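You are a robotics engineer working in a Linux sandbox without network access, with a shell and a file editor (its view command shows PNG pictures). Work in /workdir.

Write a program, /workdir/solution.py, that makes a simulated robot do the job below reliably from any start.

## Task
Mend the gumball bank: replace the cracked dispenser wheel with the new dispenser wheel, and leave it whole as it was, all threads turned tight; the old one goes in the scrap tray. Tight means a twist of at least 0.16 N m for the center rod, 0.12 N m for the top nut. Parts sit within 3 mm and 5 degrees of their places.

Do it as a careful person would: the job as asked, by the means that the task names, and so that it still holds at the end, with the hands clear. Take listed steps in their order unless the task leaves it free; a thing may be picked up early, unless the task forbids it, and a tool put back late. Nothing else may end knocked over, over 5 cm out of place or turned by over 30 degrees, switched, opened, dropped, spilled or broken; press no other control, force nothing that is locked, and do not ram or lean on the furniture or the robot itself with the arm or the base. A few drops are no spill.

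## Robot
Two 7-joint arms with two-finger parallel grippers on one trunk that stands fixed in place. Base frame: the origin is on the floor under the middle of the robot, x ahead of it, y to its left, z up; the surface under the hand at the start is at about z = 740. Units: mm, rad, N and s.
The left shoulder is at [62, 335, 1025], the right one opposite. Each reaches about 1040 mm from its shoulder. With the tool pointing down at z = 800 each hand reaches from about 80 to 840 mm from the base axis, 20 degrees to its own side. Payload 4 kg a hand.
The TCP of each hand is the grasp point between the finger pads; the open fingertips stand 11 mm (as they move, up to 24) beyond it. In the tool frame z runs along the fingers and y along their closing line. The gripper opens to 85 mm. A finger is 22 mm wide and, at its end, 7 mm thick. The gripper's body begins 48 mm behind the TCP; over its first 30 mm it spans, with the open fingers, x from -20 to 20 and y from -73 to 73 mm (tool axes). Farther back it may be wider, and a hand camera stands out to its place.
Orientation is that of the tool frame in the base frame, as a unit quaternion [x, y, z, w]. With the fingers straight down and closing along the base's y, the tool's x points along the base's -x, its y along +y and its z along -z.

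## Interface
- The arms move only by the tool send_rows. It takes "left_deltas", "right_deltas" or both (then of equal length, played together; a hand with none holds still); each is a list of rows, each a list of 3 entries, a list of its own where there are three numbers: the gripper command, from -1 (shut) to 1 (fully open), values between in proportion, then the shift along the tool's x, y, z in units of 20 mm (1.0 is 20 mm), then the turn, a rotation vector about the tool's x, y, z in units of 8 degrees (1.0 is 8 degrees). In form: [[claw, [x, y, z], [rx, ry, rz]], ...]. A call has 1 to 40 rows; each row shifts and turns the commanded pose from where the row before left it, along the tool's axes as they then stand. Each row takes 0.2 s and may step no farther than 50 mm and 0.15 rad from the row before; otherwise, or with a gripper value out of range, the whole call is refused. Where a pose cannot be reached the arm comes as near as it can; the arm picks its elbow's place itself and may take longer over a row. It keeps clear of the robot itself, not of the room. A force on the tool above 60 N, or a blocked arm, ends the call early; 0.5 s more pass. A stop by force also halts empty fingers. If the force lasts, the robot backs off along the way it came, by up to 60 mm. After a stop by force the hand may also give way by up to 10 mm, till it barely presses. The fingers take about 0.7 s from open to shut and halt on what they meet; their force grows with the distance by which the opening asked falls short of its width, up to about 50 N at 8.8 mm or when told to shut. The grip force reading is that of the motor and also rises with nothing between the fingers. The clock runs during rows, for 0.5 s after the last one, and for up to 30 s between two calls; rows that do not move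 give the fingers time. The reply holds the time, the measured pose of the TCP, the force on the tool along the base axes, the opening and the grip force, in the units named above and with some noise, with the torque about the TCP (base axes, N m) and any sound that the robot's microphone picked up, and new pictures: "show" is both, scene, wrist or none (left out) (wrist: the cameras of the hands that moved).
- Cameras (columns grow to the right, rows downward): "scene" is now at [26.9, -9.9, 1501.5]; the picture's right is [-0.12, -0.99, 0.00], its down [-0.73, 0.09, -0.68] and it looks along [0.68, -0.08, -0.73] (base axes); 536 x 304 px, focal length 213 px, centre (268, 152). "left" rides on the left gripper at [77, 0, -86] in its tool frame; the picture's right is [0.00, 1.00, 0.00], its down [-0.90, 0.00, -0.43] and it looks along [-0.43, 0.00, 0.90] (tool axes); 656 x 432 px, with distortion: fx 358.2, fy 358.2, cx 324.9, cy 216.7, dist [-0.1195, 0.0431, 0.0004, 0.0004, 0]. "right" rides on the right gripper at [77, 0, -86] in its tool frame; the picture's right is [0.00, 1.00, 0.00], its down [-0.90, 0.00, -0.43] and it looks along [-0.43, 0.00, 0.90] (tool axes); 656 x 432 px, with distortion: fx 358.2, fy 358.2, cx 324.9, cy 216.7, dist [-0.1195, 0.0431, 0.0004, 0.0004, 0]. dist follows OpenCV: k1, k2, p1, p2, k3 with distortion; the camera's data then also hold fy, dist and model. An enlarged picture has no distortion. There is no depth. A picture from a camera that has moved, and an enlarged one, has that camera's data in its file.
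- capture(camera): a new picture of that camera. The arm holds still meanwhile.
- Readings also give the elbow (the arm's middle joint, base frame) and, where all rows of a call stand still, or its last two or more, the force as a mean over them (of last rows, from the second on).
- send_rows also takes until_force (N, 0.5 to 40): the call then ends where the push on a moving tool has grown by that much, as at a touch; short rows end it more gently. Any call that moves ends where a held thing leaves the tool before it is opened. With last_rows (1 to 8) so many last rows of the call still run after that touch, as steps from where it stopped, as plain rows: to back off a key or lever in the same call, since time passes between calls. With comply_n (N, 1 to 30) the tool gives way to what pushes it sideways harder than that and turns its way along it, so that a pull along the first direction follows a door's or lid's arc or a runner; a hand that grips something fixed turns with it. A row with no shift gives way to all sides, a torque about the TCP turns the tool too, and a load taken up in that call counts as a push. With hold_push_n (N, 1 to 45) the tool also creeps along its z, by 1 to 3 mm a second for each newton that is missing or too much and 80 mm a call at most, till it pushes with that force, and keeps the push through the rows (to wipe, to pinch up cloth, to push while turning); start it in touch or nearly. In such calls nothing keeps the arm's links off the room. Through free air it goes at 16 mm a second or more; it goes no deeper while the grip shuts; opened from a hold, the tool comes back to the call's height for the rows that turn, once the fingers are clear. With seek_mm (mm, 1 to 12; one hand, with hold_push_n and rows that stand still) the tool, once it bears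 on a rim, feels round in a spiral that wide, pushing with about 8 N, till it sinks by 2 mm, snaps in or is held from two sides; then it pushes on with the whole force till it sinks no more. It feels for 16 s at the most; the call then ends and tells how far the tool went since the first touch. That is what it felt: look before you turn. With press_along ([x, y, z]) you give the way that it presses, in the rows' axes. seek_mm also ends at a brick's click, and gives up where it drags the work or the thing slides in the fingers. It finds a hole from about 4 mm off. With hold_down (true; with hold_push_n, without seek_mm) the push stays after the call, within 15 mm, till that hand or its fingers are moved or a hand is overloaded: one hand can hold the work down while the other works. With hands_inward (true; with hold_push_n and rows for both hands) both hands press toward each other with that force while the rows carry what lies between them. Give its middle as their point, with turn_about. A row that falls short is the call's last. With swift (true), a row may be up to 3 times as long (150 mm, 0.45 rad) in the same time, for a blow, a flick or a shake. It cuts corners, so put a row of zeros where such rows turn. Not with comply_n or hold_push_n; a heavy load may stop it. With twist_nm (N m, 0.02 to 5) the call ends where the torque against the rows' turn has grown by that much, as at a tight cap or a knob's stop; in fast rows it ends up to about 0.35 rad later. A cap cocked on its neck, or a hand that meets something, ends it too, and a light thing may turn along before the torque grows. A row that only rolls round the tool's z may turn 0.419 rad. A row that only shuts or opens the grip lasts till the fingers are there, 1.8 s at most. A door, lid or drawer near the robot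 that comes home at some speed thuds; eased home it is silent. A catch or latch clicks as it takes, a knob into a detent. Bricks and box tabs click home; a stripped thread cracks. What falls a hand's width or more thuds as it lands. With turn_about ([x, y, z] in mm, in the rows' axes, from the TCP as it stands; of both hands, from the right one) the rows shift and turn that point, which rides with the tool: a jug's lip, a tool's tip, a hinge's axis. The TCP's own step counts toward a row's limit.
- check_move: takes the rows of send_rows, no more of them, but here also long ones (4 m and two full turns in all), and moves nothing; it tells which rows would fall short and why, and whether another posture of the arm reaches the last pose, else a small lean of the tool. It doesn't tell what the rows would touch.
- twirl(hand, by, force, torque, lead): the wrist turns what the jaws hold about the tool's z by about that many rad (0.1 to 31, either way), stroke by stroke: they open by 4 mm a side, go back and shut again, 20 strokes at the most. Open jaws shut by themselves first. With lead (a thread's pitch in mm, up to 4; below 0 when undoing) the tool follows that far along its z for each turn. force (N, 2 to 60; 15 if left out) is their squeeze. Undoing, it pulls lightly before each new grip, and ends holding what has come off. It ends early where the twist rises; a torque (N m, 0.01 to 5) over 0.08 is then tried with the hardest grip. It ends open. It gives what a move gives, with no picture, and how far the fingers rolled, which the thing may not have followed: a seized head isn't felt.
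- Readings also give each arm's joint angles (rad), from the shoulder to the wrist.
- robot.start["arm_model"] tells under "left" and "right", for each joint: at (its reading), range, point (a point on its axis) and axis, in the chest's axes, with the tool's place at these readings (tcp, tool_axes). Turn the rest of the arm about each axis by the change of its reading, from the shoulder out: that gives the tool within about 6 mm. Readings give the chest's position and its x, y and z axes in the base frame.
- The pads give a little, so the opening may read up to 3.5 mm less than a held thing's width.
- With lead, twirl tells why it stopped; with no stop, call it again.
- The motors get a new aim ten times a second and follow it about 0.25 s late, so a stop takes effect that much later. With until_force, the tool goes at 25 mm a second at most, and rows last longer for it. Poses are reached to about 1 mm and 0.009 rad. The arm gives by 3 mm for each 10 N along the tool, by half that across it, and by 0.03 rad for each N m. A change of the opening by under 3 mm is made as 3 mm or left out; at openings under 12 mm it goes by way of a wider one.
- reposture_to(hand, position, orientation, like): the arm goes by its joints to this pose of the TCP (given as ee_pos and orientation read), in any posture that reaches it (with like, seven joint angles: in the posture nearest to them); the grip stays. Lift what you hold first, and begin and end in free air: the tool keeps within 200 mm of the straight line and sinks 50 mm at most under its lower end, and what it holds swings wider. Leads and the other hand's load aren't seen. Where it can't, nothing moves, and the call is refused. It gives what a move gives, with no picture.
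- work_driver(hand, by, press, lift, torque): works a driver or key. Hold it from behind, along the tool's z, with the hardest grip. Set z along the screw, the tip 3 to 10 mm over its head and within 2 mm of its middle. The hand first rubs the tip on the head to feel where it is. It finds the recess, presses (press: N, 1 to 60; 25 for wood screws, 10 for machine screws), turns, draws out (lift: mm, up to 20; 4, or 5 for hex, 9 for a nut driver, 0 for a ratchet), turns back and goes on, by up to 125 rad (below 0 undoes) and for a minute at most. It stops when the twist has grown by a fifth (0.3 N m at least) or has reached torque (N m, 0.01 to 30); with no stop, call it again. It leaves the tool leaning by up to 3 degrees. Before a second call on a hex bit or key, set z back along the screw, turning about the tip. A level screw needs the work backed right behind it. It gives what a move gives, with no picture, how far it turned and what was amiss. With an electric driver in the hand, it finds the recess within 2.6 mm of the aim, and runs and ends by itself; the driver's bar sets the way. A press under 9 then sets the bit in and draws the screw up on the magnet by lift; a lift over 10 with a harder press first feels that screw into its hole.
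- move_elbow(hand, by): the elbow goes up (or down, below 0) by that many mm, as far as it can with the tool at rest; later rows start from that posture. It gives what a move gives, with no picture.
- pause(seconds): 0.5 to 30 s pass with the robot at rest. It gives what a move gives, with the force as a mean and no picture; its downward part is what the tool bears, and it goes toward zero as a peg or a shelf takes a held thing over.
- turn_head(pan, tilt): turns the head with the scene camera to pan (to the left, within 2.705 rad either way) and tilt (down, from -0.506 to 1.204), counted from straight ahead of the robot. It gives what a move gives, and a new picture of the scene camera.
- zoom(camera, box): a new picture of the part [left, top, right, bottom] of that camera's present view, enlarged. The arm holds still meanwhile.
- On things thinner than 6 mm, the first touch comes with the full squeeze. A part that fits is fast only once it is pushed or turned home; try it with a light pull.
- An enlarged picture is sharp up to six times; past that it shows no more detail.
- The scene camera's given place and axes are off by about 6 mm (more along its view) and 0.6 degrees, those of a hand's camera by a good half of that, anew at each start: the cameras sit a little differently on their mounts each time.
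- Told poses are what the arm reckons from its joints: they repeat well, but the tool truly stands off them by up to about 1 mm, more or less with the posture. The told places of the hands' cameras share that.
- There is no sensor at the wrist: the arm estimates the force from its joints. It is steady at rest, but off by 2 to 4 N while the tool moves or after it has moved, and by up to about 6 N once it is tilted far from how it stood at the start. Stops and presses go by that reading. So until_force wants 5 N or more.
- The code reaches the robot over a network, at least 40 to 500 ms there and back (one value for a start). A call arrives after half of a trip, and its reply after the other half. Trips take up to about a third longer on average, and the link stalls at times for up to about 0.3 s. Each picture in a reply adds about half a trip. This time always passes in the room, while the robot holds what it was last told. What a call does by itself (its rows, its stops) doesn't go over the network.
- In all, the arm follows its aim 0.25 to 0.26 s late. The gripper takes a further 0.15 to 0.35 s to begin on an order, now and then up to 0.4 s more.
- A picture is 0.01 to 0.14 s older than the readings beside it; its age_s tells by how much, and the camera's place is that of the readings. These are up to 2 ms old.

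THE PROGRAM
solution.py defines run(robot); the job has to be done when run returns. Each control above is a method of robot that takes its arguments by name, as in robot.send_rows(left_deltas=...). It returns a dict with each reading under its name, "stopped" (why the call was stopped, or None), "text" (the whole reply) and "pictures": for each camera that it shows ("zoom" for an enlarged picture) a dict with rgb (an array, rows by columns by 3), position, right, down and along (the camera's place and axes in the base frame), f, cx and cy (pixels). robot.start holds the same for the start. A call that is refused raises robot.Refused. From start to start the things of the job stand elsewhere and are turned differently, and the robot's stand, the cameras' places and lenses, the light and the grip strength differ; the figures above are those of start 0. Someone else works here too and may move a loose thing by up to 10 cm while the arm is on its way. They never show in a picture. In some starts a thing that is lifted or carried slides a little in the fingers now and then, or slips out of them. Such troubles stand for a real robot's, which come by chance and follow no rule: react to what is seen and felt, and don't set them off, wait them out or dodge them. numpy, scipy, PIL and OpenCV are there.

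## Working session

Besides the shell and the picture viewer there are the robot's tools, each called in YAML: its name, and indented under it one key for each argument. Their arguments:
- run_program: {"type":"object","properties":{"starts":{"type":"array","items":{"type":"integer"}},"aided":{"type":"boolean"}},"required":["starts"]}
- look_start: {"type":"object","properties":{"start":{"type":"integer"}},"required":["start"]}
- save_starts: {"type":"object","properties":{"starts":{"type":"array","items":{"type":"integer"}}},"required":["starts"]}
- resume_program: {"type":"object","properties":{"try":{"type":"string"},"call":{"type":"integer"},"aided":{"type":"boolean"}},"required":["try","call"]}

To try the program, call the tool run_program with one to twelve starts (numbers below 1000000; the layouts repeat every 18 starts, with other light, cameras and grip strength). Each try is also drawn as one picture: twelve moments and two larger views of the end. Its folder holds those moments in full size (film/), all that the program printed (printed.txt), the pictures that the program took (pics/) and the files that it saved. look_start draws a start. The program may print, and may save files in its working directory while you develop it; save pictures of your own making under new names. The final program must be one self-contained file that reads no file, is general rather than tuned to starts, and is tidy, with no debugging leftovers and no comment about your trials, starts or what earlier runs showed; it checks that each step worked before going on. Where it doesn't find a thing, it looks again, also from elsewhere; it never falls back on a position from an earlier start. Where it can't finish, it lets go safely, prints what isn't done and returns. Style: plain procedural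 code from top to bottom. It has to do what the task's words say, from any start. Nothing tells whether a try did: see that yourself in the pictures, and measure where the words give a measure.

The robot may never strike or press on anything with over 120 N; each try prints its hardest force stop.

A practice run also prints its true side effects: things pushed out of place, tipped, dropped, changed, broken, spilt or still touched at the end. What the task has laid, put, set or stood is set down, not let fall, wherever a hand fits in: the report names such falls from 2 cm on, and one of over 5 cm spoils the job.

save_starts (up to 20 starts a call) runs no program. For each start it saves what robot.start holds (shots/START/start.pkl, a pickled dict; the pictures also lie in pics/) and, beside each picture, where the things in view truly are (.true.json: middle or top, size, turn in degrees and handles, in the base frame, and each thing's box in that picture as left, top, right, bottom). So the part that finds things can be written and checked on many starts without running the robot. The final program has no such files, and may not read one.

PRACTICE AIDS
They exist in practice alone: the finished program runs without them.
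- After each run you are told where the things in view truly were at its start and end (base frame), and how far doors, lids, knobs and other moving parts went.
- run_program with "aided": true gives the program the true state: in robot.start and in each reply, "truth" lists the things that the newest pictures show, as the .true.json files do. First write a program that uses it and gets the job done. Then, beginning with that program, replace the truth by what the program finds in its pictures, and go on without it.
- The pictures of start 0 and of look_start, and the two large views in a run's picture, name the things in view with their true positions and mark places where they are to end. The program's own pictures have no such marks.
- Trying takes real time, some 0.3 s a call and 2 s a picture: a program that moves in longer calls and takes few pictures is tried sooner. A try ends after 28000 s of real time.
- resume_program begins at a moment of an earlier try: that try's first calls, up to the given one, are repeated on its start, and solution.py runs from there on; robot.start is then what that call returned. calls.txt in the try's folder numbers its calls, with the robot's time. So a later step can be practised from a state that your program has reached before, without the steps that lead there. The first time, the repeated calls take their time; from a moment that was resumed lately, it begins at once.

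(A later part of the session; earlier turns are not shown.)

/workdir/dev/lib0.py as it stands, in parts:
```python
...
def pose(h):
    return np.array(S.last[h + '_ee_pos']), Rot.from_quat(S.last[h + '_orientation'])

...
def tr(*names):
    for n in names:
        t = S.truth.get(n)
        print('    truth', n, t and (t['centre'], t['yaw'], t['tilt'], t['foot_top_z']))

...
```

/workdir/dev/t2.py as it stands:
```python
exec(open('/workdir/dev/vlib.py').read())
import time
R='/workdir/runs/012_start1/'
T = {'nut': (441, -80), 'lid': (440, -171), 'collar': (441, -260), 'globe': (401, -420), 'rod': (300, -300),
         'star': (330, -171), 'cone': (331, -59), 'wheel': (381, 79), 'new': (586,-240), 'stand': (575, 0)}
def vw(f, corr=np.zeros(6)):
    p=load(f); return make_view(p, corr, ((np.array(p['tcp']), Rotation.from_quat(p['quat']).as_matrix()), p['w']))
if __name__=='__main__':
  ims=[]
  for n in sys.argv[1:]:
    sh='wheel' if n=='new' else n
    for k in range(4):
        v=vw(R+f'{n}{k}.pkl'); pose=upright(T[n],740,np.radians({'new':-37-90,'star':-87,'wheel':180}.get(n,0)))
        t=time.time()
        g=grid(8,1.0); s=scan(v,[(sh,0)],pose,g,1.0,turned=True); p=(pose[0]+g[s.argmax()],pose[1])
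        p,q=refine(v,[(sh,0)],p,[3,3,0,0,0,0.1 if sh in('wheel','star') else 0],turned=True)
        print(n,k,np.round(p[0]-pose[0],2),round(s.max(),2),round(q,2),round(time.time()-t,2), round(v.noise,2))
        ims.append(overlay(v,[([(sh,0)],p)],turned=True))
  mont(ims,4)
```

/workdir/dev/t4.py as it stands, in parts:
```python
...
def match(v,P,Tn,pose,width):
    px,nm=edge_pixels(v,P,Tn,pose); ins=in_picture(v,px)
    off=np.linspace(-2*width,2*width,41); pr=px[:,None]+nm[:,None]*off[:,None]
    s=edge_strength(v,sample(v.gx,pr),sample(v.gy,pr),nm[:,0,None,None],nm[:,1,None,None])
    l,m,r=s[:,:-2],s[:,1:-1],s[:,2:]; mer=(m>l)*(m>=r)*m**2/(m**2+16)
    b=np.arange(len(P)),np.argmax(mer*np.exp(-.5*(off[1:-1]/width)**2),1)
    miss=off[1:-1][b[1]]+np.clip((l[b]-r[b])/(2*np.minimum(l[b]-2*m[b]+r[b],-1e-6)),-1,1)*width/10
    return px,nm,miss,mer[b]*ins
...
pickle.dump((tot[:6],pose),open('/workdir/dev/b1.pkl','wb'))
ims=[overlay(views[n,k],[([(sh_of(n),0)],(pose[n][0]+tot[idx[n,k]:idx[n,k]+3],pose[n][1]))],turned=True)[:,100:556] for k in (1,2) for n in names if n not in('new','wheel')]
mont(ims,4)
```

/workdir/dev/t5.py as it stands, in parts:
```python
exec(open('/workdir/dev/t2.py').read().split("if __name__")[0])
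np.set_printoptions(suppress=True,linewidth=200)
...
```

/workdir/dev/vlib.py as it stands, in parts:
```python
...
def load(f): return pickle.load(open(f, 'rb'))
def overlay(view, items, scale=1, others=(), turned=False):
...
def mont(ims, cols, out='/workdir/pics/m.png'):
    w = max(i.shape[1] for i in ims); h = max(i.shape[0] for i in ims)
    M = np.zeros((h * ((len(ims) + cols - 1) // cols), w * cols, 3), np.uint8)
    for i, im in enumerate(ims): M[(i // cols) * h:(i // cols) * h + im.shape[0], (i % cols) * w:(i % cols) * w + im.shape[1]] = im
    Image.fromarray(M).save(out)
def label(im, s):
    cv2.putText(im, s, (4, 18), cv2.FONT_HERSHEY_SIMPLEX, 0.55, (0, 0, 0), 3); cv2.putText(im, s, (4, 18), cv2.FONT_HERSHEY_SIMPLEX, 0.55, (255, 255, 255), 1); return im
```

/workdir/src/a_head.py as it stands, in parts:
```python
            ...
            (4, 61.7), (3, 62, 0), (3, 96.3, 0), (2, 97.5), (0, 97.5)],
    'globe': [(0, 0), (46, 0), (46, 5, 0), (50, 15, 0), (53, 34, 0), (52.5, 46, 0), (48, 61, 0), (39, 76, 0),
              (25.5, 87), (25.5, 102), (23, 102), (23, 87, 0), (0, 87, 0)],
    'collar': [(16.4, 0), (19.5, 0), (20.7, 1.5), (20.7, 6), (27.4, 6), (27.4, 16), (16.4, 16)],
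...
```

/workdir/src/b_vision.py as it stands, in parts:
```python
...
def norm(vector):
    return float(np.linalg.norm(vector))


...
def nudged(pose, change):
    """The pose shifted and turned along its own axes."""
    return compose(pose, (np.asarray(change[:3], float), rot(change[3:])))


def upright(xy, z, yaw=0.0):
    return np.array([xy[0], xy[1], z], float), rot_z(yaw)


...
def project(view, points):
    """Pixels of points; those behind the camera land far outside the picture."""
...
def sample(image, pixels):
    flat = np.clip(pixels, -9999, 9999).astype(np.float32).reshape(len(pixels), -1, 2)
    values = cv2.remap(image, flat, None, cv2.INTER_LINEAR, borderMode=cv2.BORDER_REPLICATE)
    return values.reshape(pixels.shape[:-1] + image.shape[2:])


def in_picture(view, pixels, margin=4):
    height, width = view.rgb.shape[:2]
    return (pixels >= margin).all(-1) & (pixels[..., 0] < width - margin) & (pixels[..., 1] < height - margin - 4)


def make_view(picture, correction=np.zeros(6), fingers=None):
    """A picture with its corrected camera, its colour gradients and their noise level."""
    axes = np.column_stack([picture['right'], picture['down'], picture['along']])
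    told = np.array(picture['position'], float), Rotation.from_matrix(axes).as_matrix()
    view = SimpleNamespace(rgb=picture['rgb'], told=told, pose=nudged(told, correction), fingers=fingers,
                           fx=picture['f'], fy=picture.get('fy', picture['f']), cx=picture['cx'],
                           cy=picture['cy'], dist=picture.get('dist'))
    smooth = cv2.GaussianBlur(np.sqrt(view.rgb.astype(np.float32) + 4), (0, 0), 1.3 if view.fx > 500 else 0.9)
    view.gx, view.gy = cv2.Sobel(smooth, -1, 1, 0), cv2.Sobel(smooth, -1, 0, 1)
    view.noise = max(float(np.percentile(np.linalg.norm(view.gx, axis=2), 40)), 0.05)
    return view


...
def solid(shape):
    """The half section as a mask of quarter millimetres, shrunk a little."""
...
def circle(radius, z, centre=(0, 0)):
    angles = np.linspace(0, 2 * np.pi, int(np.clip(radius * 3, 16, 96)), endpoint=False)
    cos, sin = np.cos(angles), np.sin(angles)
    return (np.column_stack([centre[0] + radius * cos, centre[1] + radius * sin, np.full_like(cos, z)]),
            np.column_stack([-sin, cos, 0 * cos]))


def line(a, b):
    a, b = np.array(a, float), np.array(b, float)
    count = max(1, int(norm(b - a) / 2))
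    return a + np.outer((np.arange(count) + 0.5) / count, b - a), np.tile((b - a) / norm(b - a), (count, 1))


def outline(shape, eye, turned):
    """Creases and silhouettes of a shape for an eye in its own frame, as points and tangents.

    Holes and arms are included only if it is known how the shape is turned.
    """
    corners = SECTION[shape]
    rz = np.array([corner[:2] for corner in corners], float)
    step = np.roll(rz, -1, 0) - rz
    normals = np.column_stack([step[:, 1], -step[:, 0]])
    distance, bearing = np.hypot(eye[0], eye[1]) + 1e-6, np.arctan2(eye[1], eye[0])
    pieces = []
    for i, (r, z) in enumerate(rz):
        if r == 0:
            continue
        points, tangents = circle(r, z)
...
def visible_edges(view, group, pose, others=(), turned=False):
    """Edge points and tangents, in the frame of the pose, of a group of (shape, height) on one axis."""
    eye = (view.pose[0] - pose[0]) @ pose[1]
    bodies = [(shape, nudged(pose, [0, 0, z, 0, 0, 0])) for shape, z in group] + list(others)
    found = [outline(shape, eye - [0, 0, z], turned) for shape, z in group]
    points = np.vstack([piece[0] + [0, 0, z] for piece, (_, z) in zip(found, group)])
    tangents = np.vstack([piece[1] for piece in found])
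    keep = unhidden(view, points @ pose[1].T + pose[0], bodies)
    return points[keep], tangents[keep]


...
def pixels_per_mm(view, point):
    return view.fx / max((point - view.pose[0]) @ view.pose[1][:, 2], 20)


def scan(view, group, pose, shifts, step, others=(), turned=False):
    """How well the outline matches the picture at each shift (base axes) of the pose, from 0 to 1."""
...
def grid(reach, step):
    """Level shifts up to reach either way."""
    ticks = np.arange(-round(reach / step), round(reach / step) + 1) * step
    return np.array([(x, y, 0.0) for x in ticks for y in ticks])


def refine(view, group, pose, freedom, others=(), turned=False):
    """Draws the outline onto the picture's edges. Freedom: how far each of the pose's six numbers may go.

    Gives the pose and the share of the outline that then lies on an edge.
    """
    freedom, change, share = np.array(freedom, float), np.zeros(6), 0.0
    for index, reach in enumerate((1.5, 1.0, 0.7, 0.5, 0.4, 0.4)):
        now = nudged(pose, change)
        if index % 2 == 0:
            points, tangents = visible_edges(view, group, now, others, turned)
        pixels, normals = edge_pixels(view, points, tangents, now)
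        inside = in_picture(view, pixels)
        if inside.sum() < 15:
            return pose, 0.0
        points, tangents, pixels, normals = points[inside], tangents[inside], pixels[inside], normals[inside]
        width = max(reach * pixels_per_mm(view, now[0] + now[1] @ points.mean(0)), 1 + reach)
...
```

```bash
cd /workdir && cat > dev/t6.py <<'E'
exec(open('/workdir/dev/t2.py').read().split("if __name__")[0])
np.set_printoptions(suppress=True,linewidth=200)
YAW={'new':-37-90,'star':-87,'wheel':180}
names=[n for n in T if n not in('globe',)]
sh_of=lambda n:'wheel' if n=='new' else n
views={(n,k):vw(R+f'{n}{k}.pkl') for n in names for k in range(4)}
obs={}
for (n,k),v in views.items():
    sh=sh_of(n); pose=upright(T[n],740,np.radians(YAW.get(n,0)))
    g=grid(8,1.0); s=scan(v,[(sh,0)],pose,g,1.0,turned=True); p=(pose[0]+g[s.argmax()],pose[1])
    p,q=refine(v,[(sh,0)],p,[3,3,6,0.005,0.005,0.1 if sh in('wheel','star') else 0],turned=True)
    zc={'rod':55,'stand':90}.get(n,10)
    obs[n,k]=((p[0]+p[1][:,2]*zc-v.pose[0])@v.pose[1],zc)
def res(x,tilt):
    out=[]
    for (n,k),v in views.items():
        o,zc=obs[n,k]; i=names.index(n)
        c=nudged(v.told,x[:6]); t=v.fingers[0][0]; Rt=rot([x[6],x[7],0]); c=(t+Rt@(c[0]-t),Rt@c[1])
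        m=(np.array([T[n][0]+x[9+2*i],T[n][1]+x[10+2*i],740+zc+x[8]])-c[0])@c[1]
        out+=list((m[:2]/m[2]-o[:2]/o[2])*norm(o)/0.1)+[(norm(m)/norm(o)-1)/0.004]
    return np.r_[out,x[:3]/4,x[3:6]/.007,x[6:8]/tilt,x[8]/1]
for tilt in (1e-6,.01):
    r=least_squares(res,np.zeros(9+2*len(names)),args=(tilt,),x_scale='jac'); x=r.x
    print('cam',x[:3].round(2),(x[3:6]*1e3).round(1),'tilt',(x[6:8]*1e3).round(1),'dz',x[8].round(2),'rms',np.sqrt(np.mean(r.fun[:108]**2)).round(2)); print(x[9:].reshape(-1,2).T.round(1))
    print(r.fun[:108].reshape(-1,12).round(1))
E
python3 dev/t6.py
```

```text
cam [-1.88  1.52  3.26] [-2.6  1.7  0.2] tilt [-0. -0.] dz 0.74 rms 1.39
[[-2.  -1.4 -2.  -1.3 -2.  -2.1 -2.1 -2.2 -1.7]
 [ 0.1  0.5 -0.3  0.3  0.6 -0.2  0.2  0.3 -0.2]]
[[-1.4  0.1 -0.3 -1.  -0.5 -0.4 -3.4 -1.7 -1.1 -0.8  1.1 -0.2]
 [ 0.9 -1.3 -0.3 -1.1 -0.6 -0.3  1.2  2.5 -0.1  1.3  2.   0.1]
 [-0.2 -2.4  0.  -0.   0.6 -0.1  0.7  4.3 -0.6  0.3  2.   0.5]
 [-0.3  0.9 -0.8 -0.7 -1.1 -0.4  1.6  1.2 -0.4  0.   0.8 -0.4]
 [-0.5  0.3  0.5  0.7 -2.5  0.4  1.4 -3.4 -0.4 -0.3 -1.5  1. ]
 [ 0.4  0.3  0.1  1.9 -1.6  0.1 -0.6 -2.   0.2 -0.3  3.3  0.9]
 [ 0.4  0.3 -0.  -0.9  0.  -0.1 -0.8  0.6  0.  -0.   0.4  0.3]
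 [ 0.   0.3 -0.1 -0.7 -1.5 -0.1  1.4  4.3 -0.4 -0.7  2.1  0.4]
 [ 0.6  0.8  0.5 -1.5 -0.9  0.2 -1.2 -5.8  0.7  3.6 -1.1 -0.6]]
cam [-1.44  1.8   3.1 ] [-2.4  0.5 -0.5] tilt [-1.1 -4.3] dz 1.16 rms 0.92
[[-1.3 -0.6 -1.2 -0.5 -1.3 -1.4 -1.4 -1.5 -1. ]
 [-0.2  0.2 -0.6 -0.   0.3 -0.5 -0.1  0.  -0.4]]
[[-1.5  0.6 -0.6 -0.9  0.5 -0.5 -2.3  0.7 -1.3 -0.7 -0.3 -0.6]
 [ 1.2 -1.  -0.5 -0.7  0.3 -0.4 -0.1 -0.7  0.1  1.3  0.4 -0.3]
 [ 0.1 -2.1 -0.3  0.4  1.5 -0.2 -0.6  1.1 -0.4  0.3  0.4  0. ]
 [-0.4  1.1 -1.1 -0.  -0.1 -0.5  0.5 -1.8 -0.2  0.  -0.7 -0.9]
 [-0.6  0.7  0.2  0.7 -1.4  0.3  2.4 -1.  -0.6 -0.3 -2.7  0.5]
 [ 0.3  0.8 -0.1  1.9 -0.6 -0.1  0.5  0.3 -0.  -0.2  2.   0.4]
 [ 0.3  0.7 -0.3 -0.9  1.1 -0.2  0.3  2.9 -0.2  0.1 -0.9 -0.1]
 [ 0.3  0.6 -0.4 -0.3 -0.5 -0.2  0.1  1.1 -0.2 -0.8  0.5 -0. ]
 [ 0.3  0.   0.2 -1.1 -0.6  0.1 -0.7 -2.9  0.5  1.3 -0.2 -0.6]]
```

```bash
cd /workdir && cat > dev/t7.py <<'E'
exec(open('/workdir/dev/t2.py').read().split("if __name__")[0])
corr=np.array([-1.88,1.52,3.26,-.0026,.0017,.0002])
ims=[]
for f,pose,G in ((R+'globe1.pkl',upright((399.5,-420),740.7),[('globe',0)]),(R+'globe2.pkl',upright((399.5,-420),740.7),[('globe',0)]),(R+'globe0.pkl',upright((399.5,-420),740.7),[('globe',0)])):
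    v=vw(f,corr); a=cv2.GaussianBlur(v.rgb.astype(np.float32),(0,0),1.0); m=np.median(a[100:300,200:450].reshape(-1,3),0); v.rgb=np.clip((a-m)*4+128,0,255).astype(np.uint8)
    ims.append(overlay(v,[(G,pose)],1.5)[:,170:830])
for f in ('runs/004_start1/side_920.pkl','runs/008_start1/globe_side.pkl','runs/008_start1/post_side.pkl'):
    v=make_view(load(f)); z={'r':830}['r'] if 'globe' not in f else 976
    if 'post' in f: z=740
    c=np.array([575,0,z+0.]); d=c-v.pose[0]; d[2]=0; d/=norm(d); s=np.array([d[1],-d[0],0]); k=5
    rr,zz=np.meshgrid(np.arange(-66*k,66*k)/k,np.arange(120*k,-10*k,-1)/k)
    im=sample(v.rgb,project(v,c+rr[...,None]*s+zz[...,None]*np.array([0,0,1.]))).copy()
    for t in range(-60,65,10): im[:,(t+66)*k]=im[:,(t+66)*k]*0.8
    for t in range(0,120,10): im[(120-t)*k]=im[(120-t)*k]*0.8
    ims.append(label(im,f'z0={z} eye {np.round(v.pose[0]-c)}'))
mont(ims,3)
E
ls runs/004_start1/*.pkl; python3 dev/t7.py
```

```text
runs/004_start1/b_right.pkl
runs/004_start1/c_right.pkl
runs/004_start1/card_00.pkl
runs/004_start1/card_01.pkl
runs/004_start1/card_02.pkl
runs/004_start1/card_10.pkl
runs/004_start1/card_11.pkl
runs/004_start1/card_12.pkl
runs/004_start1/card_20.pkl
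runs/004_start1/card_21.pkl
runs/004_start1/card_22.pkl
runs/004_start1/side_880.pkl
runs/004_start1/side_920.pkl
runs/004_start1/side_960.pkl
```

View /workdir/pics/m.png

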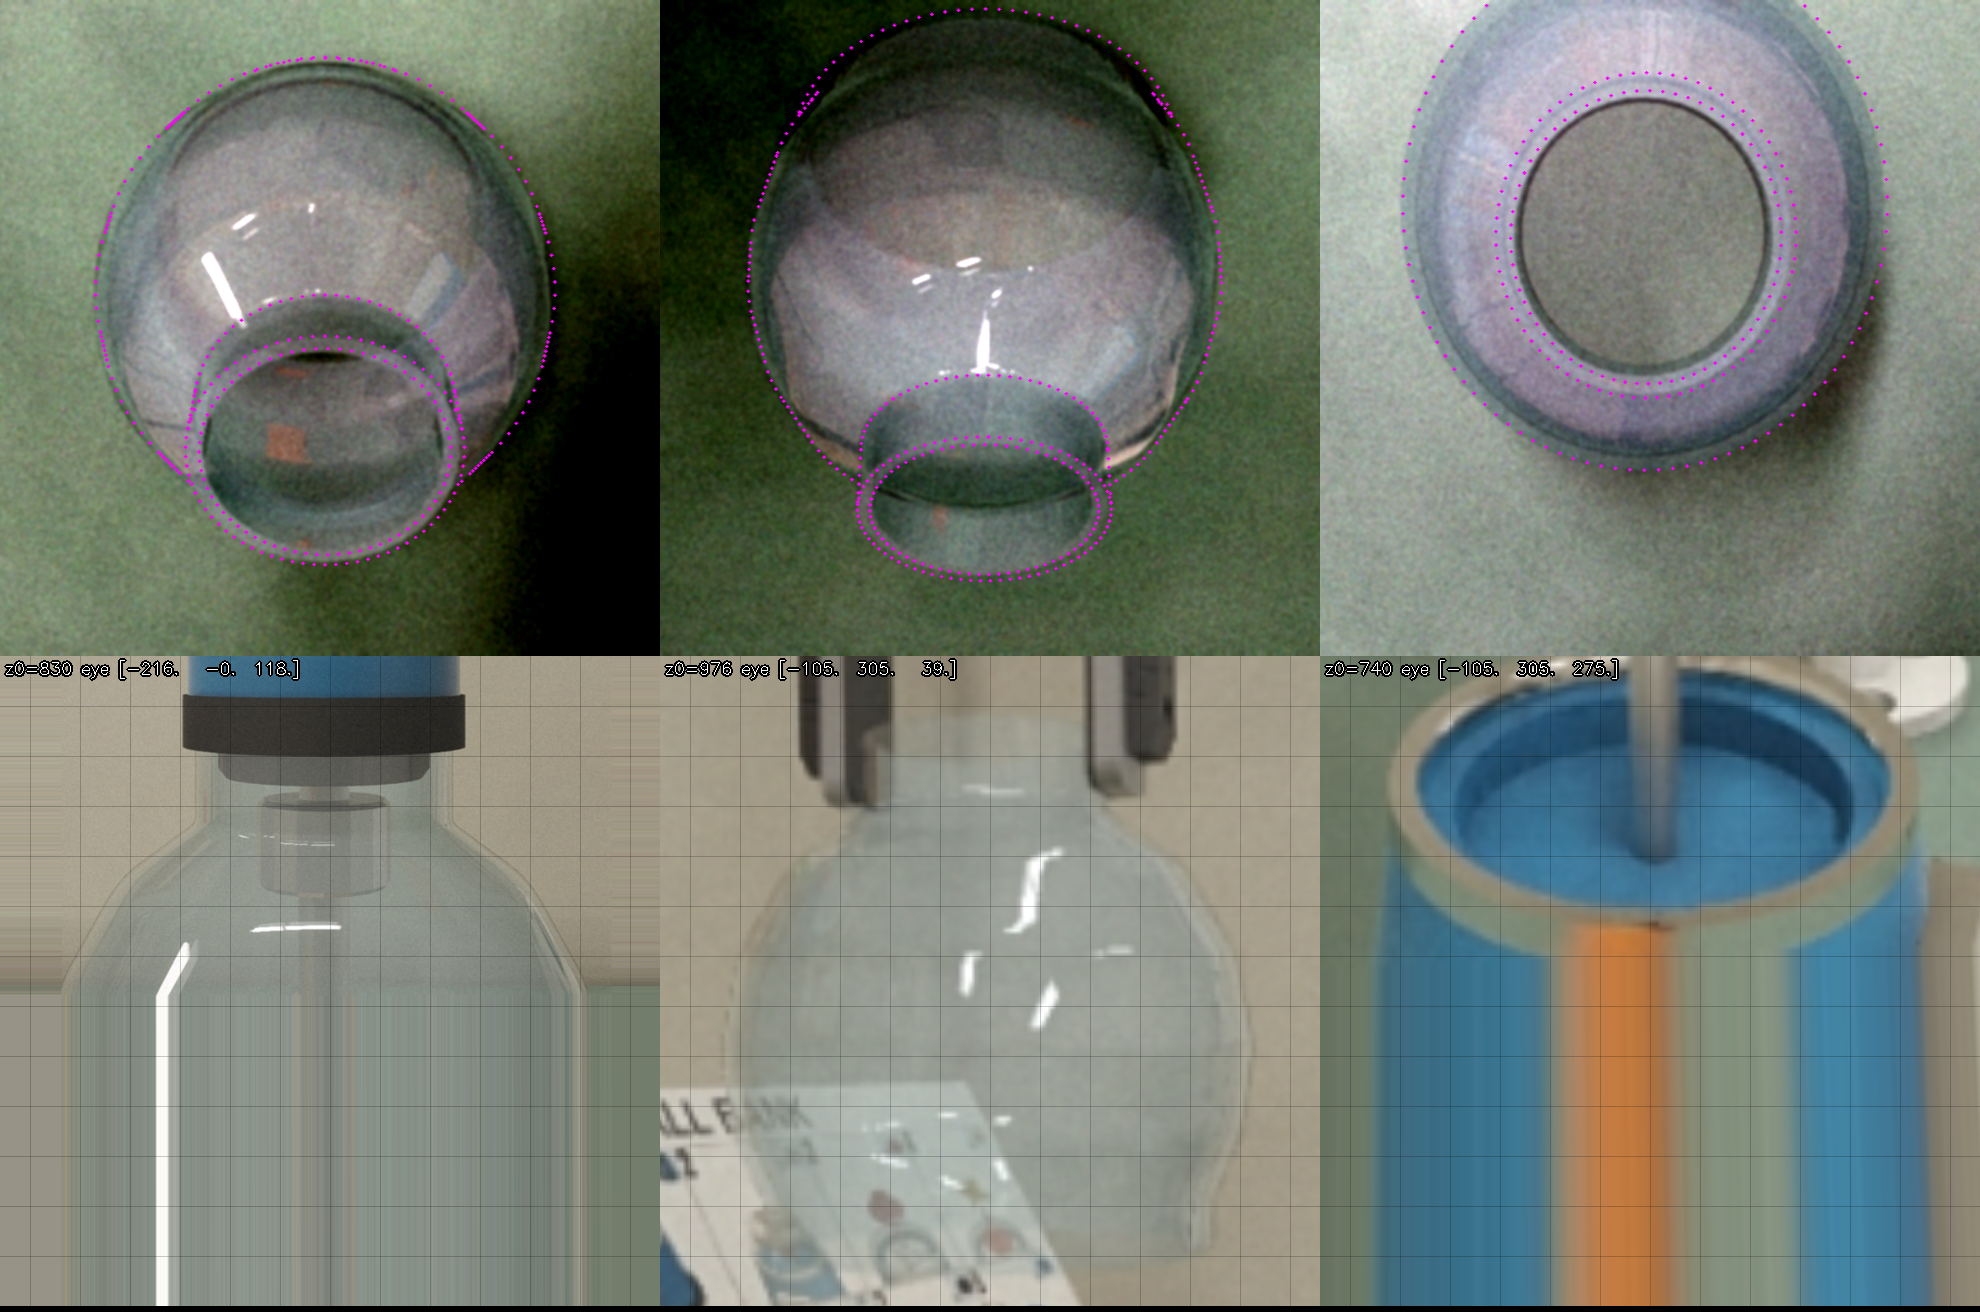

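```bash
cd /workdir && python3 - <<'E'
s=open('src/a_head.py').read()
s=s.replace('''[(0, 0), (46, 0), (46, 5, 0), (50, 15, 0), (53, 34, 0), (52.5, 46, 0), (48, 61, 0), (39, 76, 0),
              (25.5, 87), (25.5, 102), (23, 102), (23, 87, 0), (0, 87, 0)]''','''[(0, 0), (44.5, 0), (44.5, 6, 0), (50.5, 22, 0), (53, 41, 0), (49, 60, 0), (38.5, 76, 0),
              (24.7, 86.5), (24.7, 102), (22, 102), (22, 87, 0), (0, 87, 0)]''')
open('src/a_head.py','w').write(s)
s=open('src/b_vision.py').read()
s=s.replace("def make_view(picture, correction=np.zeros(6), fingers=None):","def make_view(picture, correction=np.zeros(6), fingers=None, blur=2.0):")
s=s.replace("1.3 if view.fx > 500 else 0.9","blur")
open('src/b_vision.py','w').write(s)
s=open('dev/t4.py').read()
s=s.replace("for k in (1,2) for n in names if n not in('new','wheel')]","for n in ('globe','stand') for k in range(4)]")
open('dev/t4.py','w').write(s)
E
python3 dev/t4.py | tail -13
```

```text
9 0.819 [-1.8361e+00  1.5643e+00  3.7590e+00 -1.8000e-03  1.6000e-03  1.0000e-04]
stand (0.00,0.00) (72.12,0.00) (73.67,10.27) (63.13,10.54) (51.76,91.91) (52.18,92.33) (52.43,99.81) (46.99,99.81) (47.00?,92.00?) (39.82,92.67) (41.98,79.82) (4.72,82.03?) (4.73,128.44?) (2.73,129.03?) (3.14,138.71?) (1.88,140.61) (0.00,140.00?)
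wheel (6.34,0.00) (38.05,0.00) (38.54,8.16) (12.99,8.12) (12.99,20.14) (5.43,20.16)
cone (6.26,0.00) (25.77,0.00) (25.94,2.40) (12.90,5.25) (13.00,15.39) (5.47,15.41)
star (6.10,0.00) (11.89,0.00) (12.00,11.73) (5.48,11.75)
rod (0.00,0.00) (10.32,0.00) (10.44,13.02) (4.82,17.13) (5.04?,39.00?) (12.67,38.96) (12.14,52.85) (11.86,55.22) (5.02,55.26) (3.99,61.63) (2.93,61.99?) (2.95,96.41) (1.95,97.68) (0.00,97.50?)
globe (0.00,0.00) (44.07,0.00) (45.28,5.83?) (49.88,22.23?) (52.39,40.59?) (48.63,60.48?) (37.76?,75.38?) (24.11,86.09) (23.58,101.75) (22.42,102.13) (22.00?,87.00?) (0.00,87.00?)
collar (16.44,0.00) (19.50?,0.00) (20.70?,1.50?) (20.70?,6.00?) (27.45,5.92) (27.46,15.87) (16.40,15.89)
lid (3.90,0.00) (14.00?,0.00) (15.50?,1.50?) (15.50?,6.00?) (26.42,5.97) (26.46,15.03) (19.00?,18.70?) (8.00?,20.00?) (3.67,20.06)
nut (0.00,0.00) (12.73,0.00) (12.90,12.10) (11.03?,15.06?) (5.00?,16.70?) (0.00,17.00?)
namespace(ring=np.float64(26.009261708608975), radius=np.float64(9.330230287577159), top=np.float64(8.156346748601278))
{'nut': [-2.02, 0.01], 'lid': [-1.37, 0.37], 'collar': [-1.95, -0.4], 'globe': [-0.31, -0.11], 'rod': [-1.23, 0.18], 'star': [-1.95, 0.57], 'cone': [-2.09, -0.24], 'wheel': [-2.11, 0.13], 'new': [-2.19, 0.22], 'stand': [-1.74, -0.22]}
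[[1.0, 0.97, 0.86, 0.97], [0.91, 0.99, 0.99, 0.99], [0.84, 0.97, 0.93, 0.91], [0.32, 0.43, 0.47, 0.27], [0.83, 0.63, 0.72, 0.73], [0.88, 0.76, 0.7, 0.82], [0.94, 0.97, 0.92, 0.91], [0.94, 0.94, 0.81, 0.92], [0.93, 0.93, 0.9, 0.92], [0.73, 0.7, 0.74, 0.66]]
```

```bash
cd /workdir && cat > src/a_head.py <<'E'
"""Mends the gumball bank: takes it apart, swaps the dispenser wheel and builds it up again.

Units are mm, rad and N. A pose is a pair (position, 3 x 3 rotation) in the base frame.
A part's own frame has its origin in the middle of its foot and z up its axis.
"""
from functools import lru_cache
from types import SimpleNamespace

import cv2
import numpy as np
from scipy import ndimage
from scipy.optimize import least_squares
from scipy.spatial.transform import Rotation

# Half sections (radius, height), anticlockwise. A third entry marks a corner that shows no crease.
SECTION = {
    'stand': [(0, 0), (74, 0), (74, 8), (62.5, 9.5), (52, 92), (52.4, 92, 0), (52.4, 99), (47, 99), (47, 92, 0),
              (40, 92), (40, 82, 0), (5, 82, 0), (5, 128, 0), (3, 129, 0), (3, 138.7, 0), (2, 140), (0, 140)],
    'wheel': [(5.5, 0), (38.5, 0), (38.5, 8), (13, 8), (13, 20), (5.5, 20)],
    'cone': [(5.6, 0), (25.9, 0), (25.9, 2), (13, 5), (13, 15), (5.5, 15)],
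    'star': [(5.6, 0), (12, 0), (12, 11.5), (5.5, 11.5)],
    'rod': [(0, 0), (10.5, 0), (10.5, 12.8), (5, 17), (5, 39), (12.9, 39), (12.9, 54), (11.9, 55), (5, 55),
            (4, 61.7), (3, 62, 0), (3, 96.3, 0), (2, 97.5), (0, 97.5)],
    'globe': [(0, 0), (44.3, 0), (45, 6, 0), (50, 22, 0), (52.4, 41, 0), (48.6, 60, 0), (38, 75.5, 0),
              (24.5, 86.3), (24.5, 102), (22, 102), (22, 87, 0), (0, 87, 0)],
    'collar': [(16.4, 0), (19.5, 0), (20.7, 1.5), (20.7, 6), (27.45, 6), (27.45, 16), (16.4, 16)],
    'lid': [(3.7, 0), (14, 0), (15.5, 1.5), (15.5, 6), (26.45, 6), (26.45, 15), (19, 18.7, 0), (8, 20, 0), (3.7, 20)],
    'nut': [(0, 0), (12.85, 0), (12.9, 12), (10.8, 15, 0), (5, 16.7, 0), (0, 17, 0)],
}
WHEEL_HOLES = SimpleNamespace(ring=26.0, radius=9.35, top=8.0)
STAR_ARMS = SimpleNamespace(root=12.0, end=27.0, half=2.2, height=2.4)
TRAY = SimpleNamespace(half=(70.0, 65.0), wall=3.0, floor=4.0, height=30.0)
E
python3 - <<'E'
s=open('src/b_vision.py').read()
s=s.replace("blur=2.0","blur=1.4")
s=s.replace('''    for index, reach in enumerate((1.5, 1.0, 0.7, 0.5, 0.4, 0.4)):
''','''    facets = 1.0 if group[0][0] in ('globe', 'tray') else 0.4
    for index, reach in enumerate(np.maximum((1.5, 1.0, 0.7, 0.5, 0.4, 0.4), facets)):
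''')
s=s.replace('''    corners = SECTION[shape]
    rz =''','''    if shape == 'tray':
        return tray_outline()
    corners = SECTION[shape]
    rz =''')
s=s.replace('''def outline(shape''','''def tray_outline():
    """The outer and inner edges of the tray's rim."""
    pieces = []
    for x, y in (TRAY.half, np.subtract(TRAY.half, TRAY.wall)):
        for sign in (-1, 1):
            pieces.append(line((8 - x, sign * y, TRAY.height), (x - 8, sign * y, TRAY.height)))
            pieces.append(line((sign * x, 8 - y, TRAY.height), (sign * x, y - 8, TRAY.height)))
    return np.vstack([piece[0] for piece in pieces]), np.vstack([piece[1] for piece in pieces])


def outline(shape''')
s=s.replace("for shape, z in group] + list(others)","for shape, z in group if shape in SECTION] + list(others)")
s+='''

def search(view, group, poses, centre, reach, step, others=(), turned=False):
    """The best matches of a group, lying as in one of the poses, anywhere near the centre: (score, pose)."""
    tile = grid(10 * step, step)
    found = []
    for shift in grid(max(reach - 10 * step, 0), 20 * step):
        for position, rotation in poses:
            pose = np.array([centre[0], centre[1], position[2]]) + shift, rotation
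            if in_picture(view, project(view, pose[0]), -10 * step * pixels_per_mm(view, pose[0])):
                scores = scan(view, group, pose, tile, step, others, turned)
                found.append((float(scores.max()), (pose[0] + tile[scores.argmax()], rotation)))
    best = []
    for score, pose in sorted(found, key=lambda match: -match[0]):
        if all(norm(pose[0] - other[0]) > 25 for _, other in best):
            best.append((score, pose))
    return best[:6]
'''
open('src/b_vision.py','w').write(s)
E
cat > dev/t8.py <<'E'
exec(open('/workdir/dev/vlib.py').read())
import time
np.set_printoptions(suppress=True,linewidth=200)
BANK=[('stand',0),('globe',93),('collar',189),('lid',199),('nut',219.3)]
ims=[]
for s in (0,2,3,4,5,6,7,8,9,12,13,14):
    D=f'/workdir/runs/011_start{s}/'; tr=load(D+'truth.pkl'); v=make_view(load(D+'scene_z.pkl'),blur=0.9); it=[]; out=f'{s}: '
    for G,name,yaws in ((BANK,'top nut',[0]),([('wheel',0)],'new dispenser wheel',np.radians([0,30,60,90])),([('tray',0)],'scrap',np.radians(np.arange(0,90,10)))):
        t=time.time(); c=np.array((tr[name].get('centre') or tr[name]['top'])[:2])
        b=search(v,G,[upright((0,0),740,y) for y in yaws],(600,0),560,5.0,turned=True)
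        out+=f' | {(b[0][1][0][:2]-c).round(0)} {b[0][0]:.2f}/{b[1][0]:.2f} {time.time()-t:.0f}s'; it.append((G,b[0][1]))
    print(out); ims.append(overlay(v,it,turned=True))
mont(ims,3)
E
python3 dev/t8.py
```

```text
0:  | [-10. -10.] 0.44/0.24 3s | [ -3. -15.] 0.51/0.43 3s | [ -5. -20.] 0.47/0.46 6s
2:  | [ 10. -10.] 0.45/0.26 3s | [ 13. -15.] 0.44/0.43 2s | [  5. -16.] 0.54/0.38 4s
3:  | [10.  0.] 0.47/0.24 3s | [10. -8.] 0.46/0.43 3s | [1. 5.] 0.49/0.41 5s
4:  | [ 5. -5.] 0.46/0.19 2s | [ 5. -7.] 0.47/0.41 2s | [  1. -16.] 0.48/0.38 4s
5:  | [-10.   0.] 0.47/0.23 3s | [-11.   1.] 0.48/0.45 3s | [-11.  -5.] 0.50/0.40 5s
6:  | [5. 0.] 0.48/0.28 3s | [5. 1.] 0.45/0.43 2s | [5. 0.] 0.48/0.42 4s
7:  | [-5. 10.] 0.45/0.23 3s | [-3. 13.] 0.47/0.43 3s | [-5. 12.] 0.51/0.41 4s
8:  | [0. 0.] 0.46/0.23 2s | [1. 2.] 0.44/0.43 2s | [435. 126.] 0.51/0.47 4s
9:  | [0. 5.] 0.44/0.27 2s | [4. 3.] 0.49/0.45 2s | [ 6. -6.] 0.47/0.38 4s
12:  | [-10.   5.] 0.42/0.21 2s | [-5.  0.] 0.52/0.41 2s | [-10.   1.] 0.55/0.36 4s
13:  | [20. -5.] 0.42/0.22 3s | [ 21. -11.] 0.46/0.42 2s | [21.  7.] 0.49/0.40 4s
14:  | [15.  0.] 0.47/0.27 2s | [ 7. -2.] 0.47/0.45 2s | [14. -5.] 0.47/0.41 4s
```

```bash
cd /workdir && cat >> src/b_vision.py <<'E'


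def log_colour(rgb):
    return np.log(np.asarray(rgb, np.float32) + 6)


def tint(colour):
    """Brightness, red against green and blue against green, of a log colour."""
    return np.stack([colour.mean(-1), colour[..., 0] - colour[..., 1], colour[..., 2] - colour[..., 1]], -1)


def cell(xy):
    """Row and column of places in the table's map."""
    index = np.round((np.asarray(xy)[..., :2] - MAP.corner) / MAP.step).astype(int)
    return tuple(np.moveaxis(np.clip(index, 0, np.subtract(MAP.shape, 1)), -1, 0))


def bare_table(view, height, near):
    """A map of the smooth, evenly coloured surface that lies round the place near."""
    xy = np.moveaxis(np.indices(MAP.shape), 0, -1) * MAP.step + MAP.corner
    pixels = project(view, np.dstack([xy, np.full(MAP.shape, height)]))
    colour = sample(tint(log_colour(cv2.GaussianBlur(view.rgb, (0, 0), 1.2))), pixels)
    rough = sample(np.sqrt((view.gx ** 2 + view.gy ** 2).sum(2)), pixels) > max(6 * view.noise, 1.5)
    around = abs(np.linalg.norm(xy - near, axis=2) - 200) < 70
    unlike = np.linalg.norm((colour - np.median(colour[around], 0)) / [0.7, 0.11, 0.11], axis=2) > 1
    labels = ndimage.label(ndimage.binary_opening(~(rough | unlike) & in_picture(view, pixels), iterations=2))[0]
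    bare = labels == np.bincount(labels[around & (labels > 0)], minlength=1).argmax()
    return ndimage.binary_closing(bare)
E
echo "MAP = SimpleNamespace(corner=(0.0, -900.0), step=5.0, shape=(230, 360))" >> src/a_head.py
cat > dev/t9.py <<'E'
exec(open('/workdir/dev/vlib.py').read())
np.set_printoptions(suppress=True,linewidth=200)
ims=[]
def inner(shape):
    if shape=='tray': return np.array([(x,y,4.) for x in range(-45,46,15) for y in range(-45,46,15)])
    z,r=np.nonzero(ndimage.binary_erosion(solid(shape),iterations=3)); rng=np.random.default_rng(0); i=rng.choice(len(r),80,p=r/r.sum()); a=rng.uniform(0,6.28,80)
    return np.column_stack([r[i]/4*np.cos(a),r[i]/4*np.sin(a),z[i]/4-1])
def col(v,shape,pose,R):
    c=np.median(sample(v.rgb,project(v,inner(shape)@pose[1].T+pose[0])[None])[0],0)
    ring=np.vstack([circle(R+d,740,pose[0][:2])[0] for d in (20,35)]); px=project(v,ring); px=px[in_picture(v,px)]
    return tint(log_colour(c)-log_colour(np.median(sample(v.rgb,px[None])[0],0))).round(2)
BANK=[('stand',0),('globe',93),('collar',189),('lid',199),('nut',219.3)]
for s in (0,2,3,4,5,6,7,8,9,12,13,14):
    D=f'/workdir/runs/011_start{s}/'; tr=load(D+'truth.pkl'); v=make_view(load(D+'scene.pkl'),blur=0.9); B=np.array(tr['top nut']['centre'][:2])
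    m=bare_table(v,740,B)
    xy = np.moveaxis(np.indices(MAP.shape), 0, -1) * MAP.step + MAP.corner
    im=sample(v.rgb,project(v,np.dstack([xy,np.full(MAP.shape,740)]))).copy(); im[m^ndimage.binary_erosion(m)]=(255,0,255); ims.append(cv2.resize(im[::-1,::-1],None,fx=1.4,fy=1.4))
    v=make_view(load(D+'scene_z.pkl'),blur=0.9); off=search(v,BANK,[upright(B,740)],B,30,3.0)[0][1][0][:2]-B
    w=make_view(load(D+'w0.pkl')); W=tr['new dispenser wheel']['centre'][:2]
    print(s,'wheel',col(v,'wheel',upright(W+off,740),38),col(w,'wheel',upright(W,740),25),'tray',col(v,'tray',upright(tr['scrap']['top'][:2]+off,740),95))
mont(ims,3)
v=make_view(load('/workdir/runs/008_start1/all.pkl')); u=make_view(load('/workdir/runs/008_start1/all_scene.pkl'))
T = {'nut': (441, -80), 'lid': (440, -171), 'collar': (441, -260), 'globe': (401, -420), 'rod': (300, -300),'star': (330, -171), 'cone': (331, -59), 'wheel': (381, 79)}
for n,c in T.items():
    print(n,[col(make_view(load(f'/workdir/runs/012_start1/{n}{k}.pkl')),n,upright(c,740),max(p[0] for p in SECTION[n])-10).tolist() for k in range(4)])
E
python3 dev/t9.py
```

```text
0 wheel [0.43 0.13 0.08] [0.53 0.13 0.1 ] tray [-0.14  0.55 -0.67]
2 wheel [0.46 0.16 0.09] [0.34 0.12 0.06] tray [-0.13  0.6  -0.64]
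3 wheel [0.44 0.13 0.08] [0.43 0.12 0.08] tray [-0.14  0.56 -0.62]
4 wheel [0.46 0.15 0.1 ] [0.38 0.13 0.08] tray [-0.15  0.59 -0.65]
5 wheel [0.48 0.14 0.09] [0.54 0.13 0.09] tray [-0.13  0.58 -0.62]
6 wheel [0.43 0.13 0.07] [0.36 0.12 0.05] tray [-0.13  0.55 -0.63]
7 wheel [0.48 0.15 0.1 ] [0.52 0.12 0.07] tray [-0.14  0.61 -0.65]
8 wheel [0.41 0.12 0.08] [0.4  0.12 0.06] tray [-0.14  0.53 -0.63]
9 wheel [0.43 0.12 0.08] [0.47 0.11 0.09] tray [-0.14  0.56 -0.65]
12 wheel [0.48 0.13 0.08] [0.41 0.12 0.07] tray [-0.13  0.63 -0.59]
13 wheel [0.46 0.16 0.08] [0.53 0.11 0.09] tray [-0.12  0.62 -0.61]
14 wheel [0.42 0.11 0.09] [0.49 0.13 0.1 ] tray [-0.11  0.51 -0.6 ]
nut [[-0.4300000071525574, 0.3100000023841858, -0.6299999952316284], [-0.33000001311302185, 0.33000001311302185, -0.6600000262260437], [-0.44999998807907104, 0.30000001192092896, -0.6700000166893005], [-0.3100000023841858, 0.3199999928474426, -0.6299999952316284]]
lid [[-0.2199999988079071, -0.550000011920929, 0.3100000023841858], [-0.1599999964237213, -0.5299999713897705, 0.3400000035762787], [-0.10999999940395355, -0.3499999940395355, 0.3199999928474426], [-0.18000000715255737, -0.4399999976158142, 0.28999999165534973]]
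collar [[-0.5199999809265137, 0.10999999940395355, 0.05999999865889549], [-0.6700000166893005, 0.14000000059604645, 0.07000000029802322], [-0.6600000262260437, 0.1599999964237213, 0.10000000149011612], [-0.44999998807907104, 0.10999999940395355, 0.05000000074505806]]
globe [[-0.029999999329447746, 0.029999999329447746, 0.0], [0.009999999776482582, 0.029999999329447746, 0.029999999329447746], [0.03999999910593033, 0.03999999910593033, 0.05999999865889549], [-0.03999999910593033, -0.0, -0.0]]
rod [[0.27000001072883606, 0.09000000357627869, 0.09000000357627869], [-0.019999999552965164, 0.10000000149011612, 0.019999999552965164], [-0.03999999910593033, 0.12999999523162842, 0.009999999776482582], [-0.029999999329447746, 0.14000000059604645, 0.019999999552965164]]
star [[0.11999999731779099, 0.20000000298023224, -0.5699999928474426], [0.019999999552965164, 0.23000000417232513, -1.059999942779541], [0.05000000074505806, 0.20000000298023224, -0.47999998927116394], [0.10000000149011612, 0.20000000298023224, -0.5699999928474426]]
cone [[-0.11999999731779099, 0.6600000262260437, 0.009999999776482582], [-0.33000001311302185, 1.0399999618530273, -0.019999999552965164], [-0.36000001430511475, 0.800000011920929, -0.009999999776482582], [-0.12999999523162842, 0.6399999856948853, 0.019999999552965164]]
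wheel [[0.1899999976158142, 0.1599999964237213, -0.07000000029802322], [0.18000000715255737, 0.20000000298023224, -0.11999999731779099], [0.12999999523162842, 0.17000000178813934, -0.09000000357627869], [0.15000000596046448, 0.15000000596046448, -0.07000000029802322]]
```

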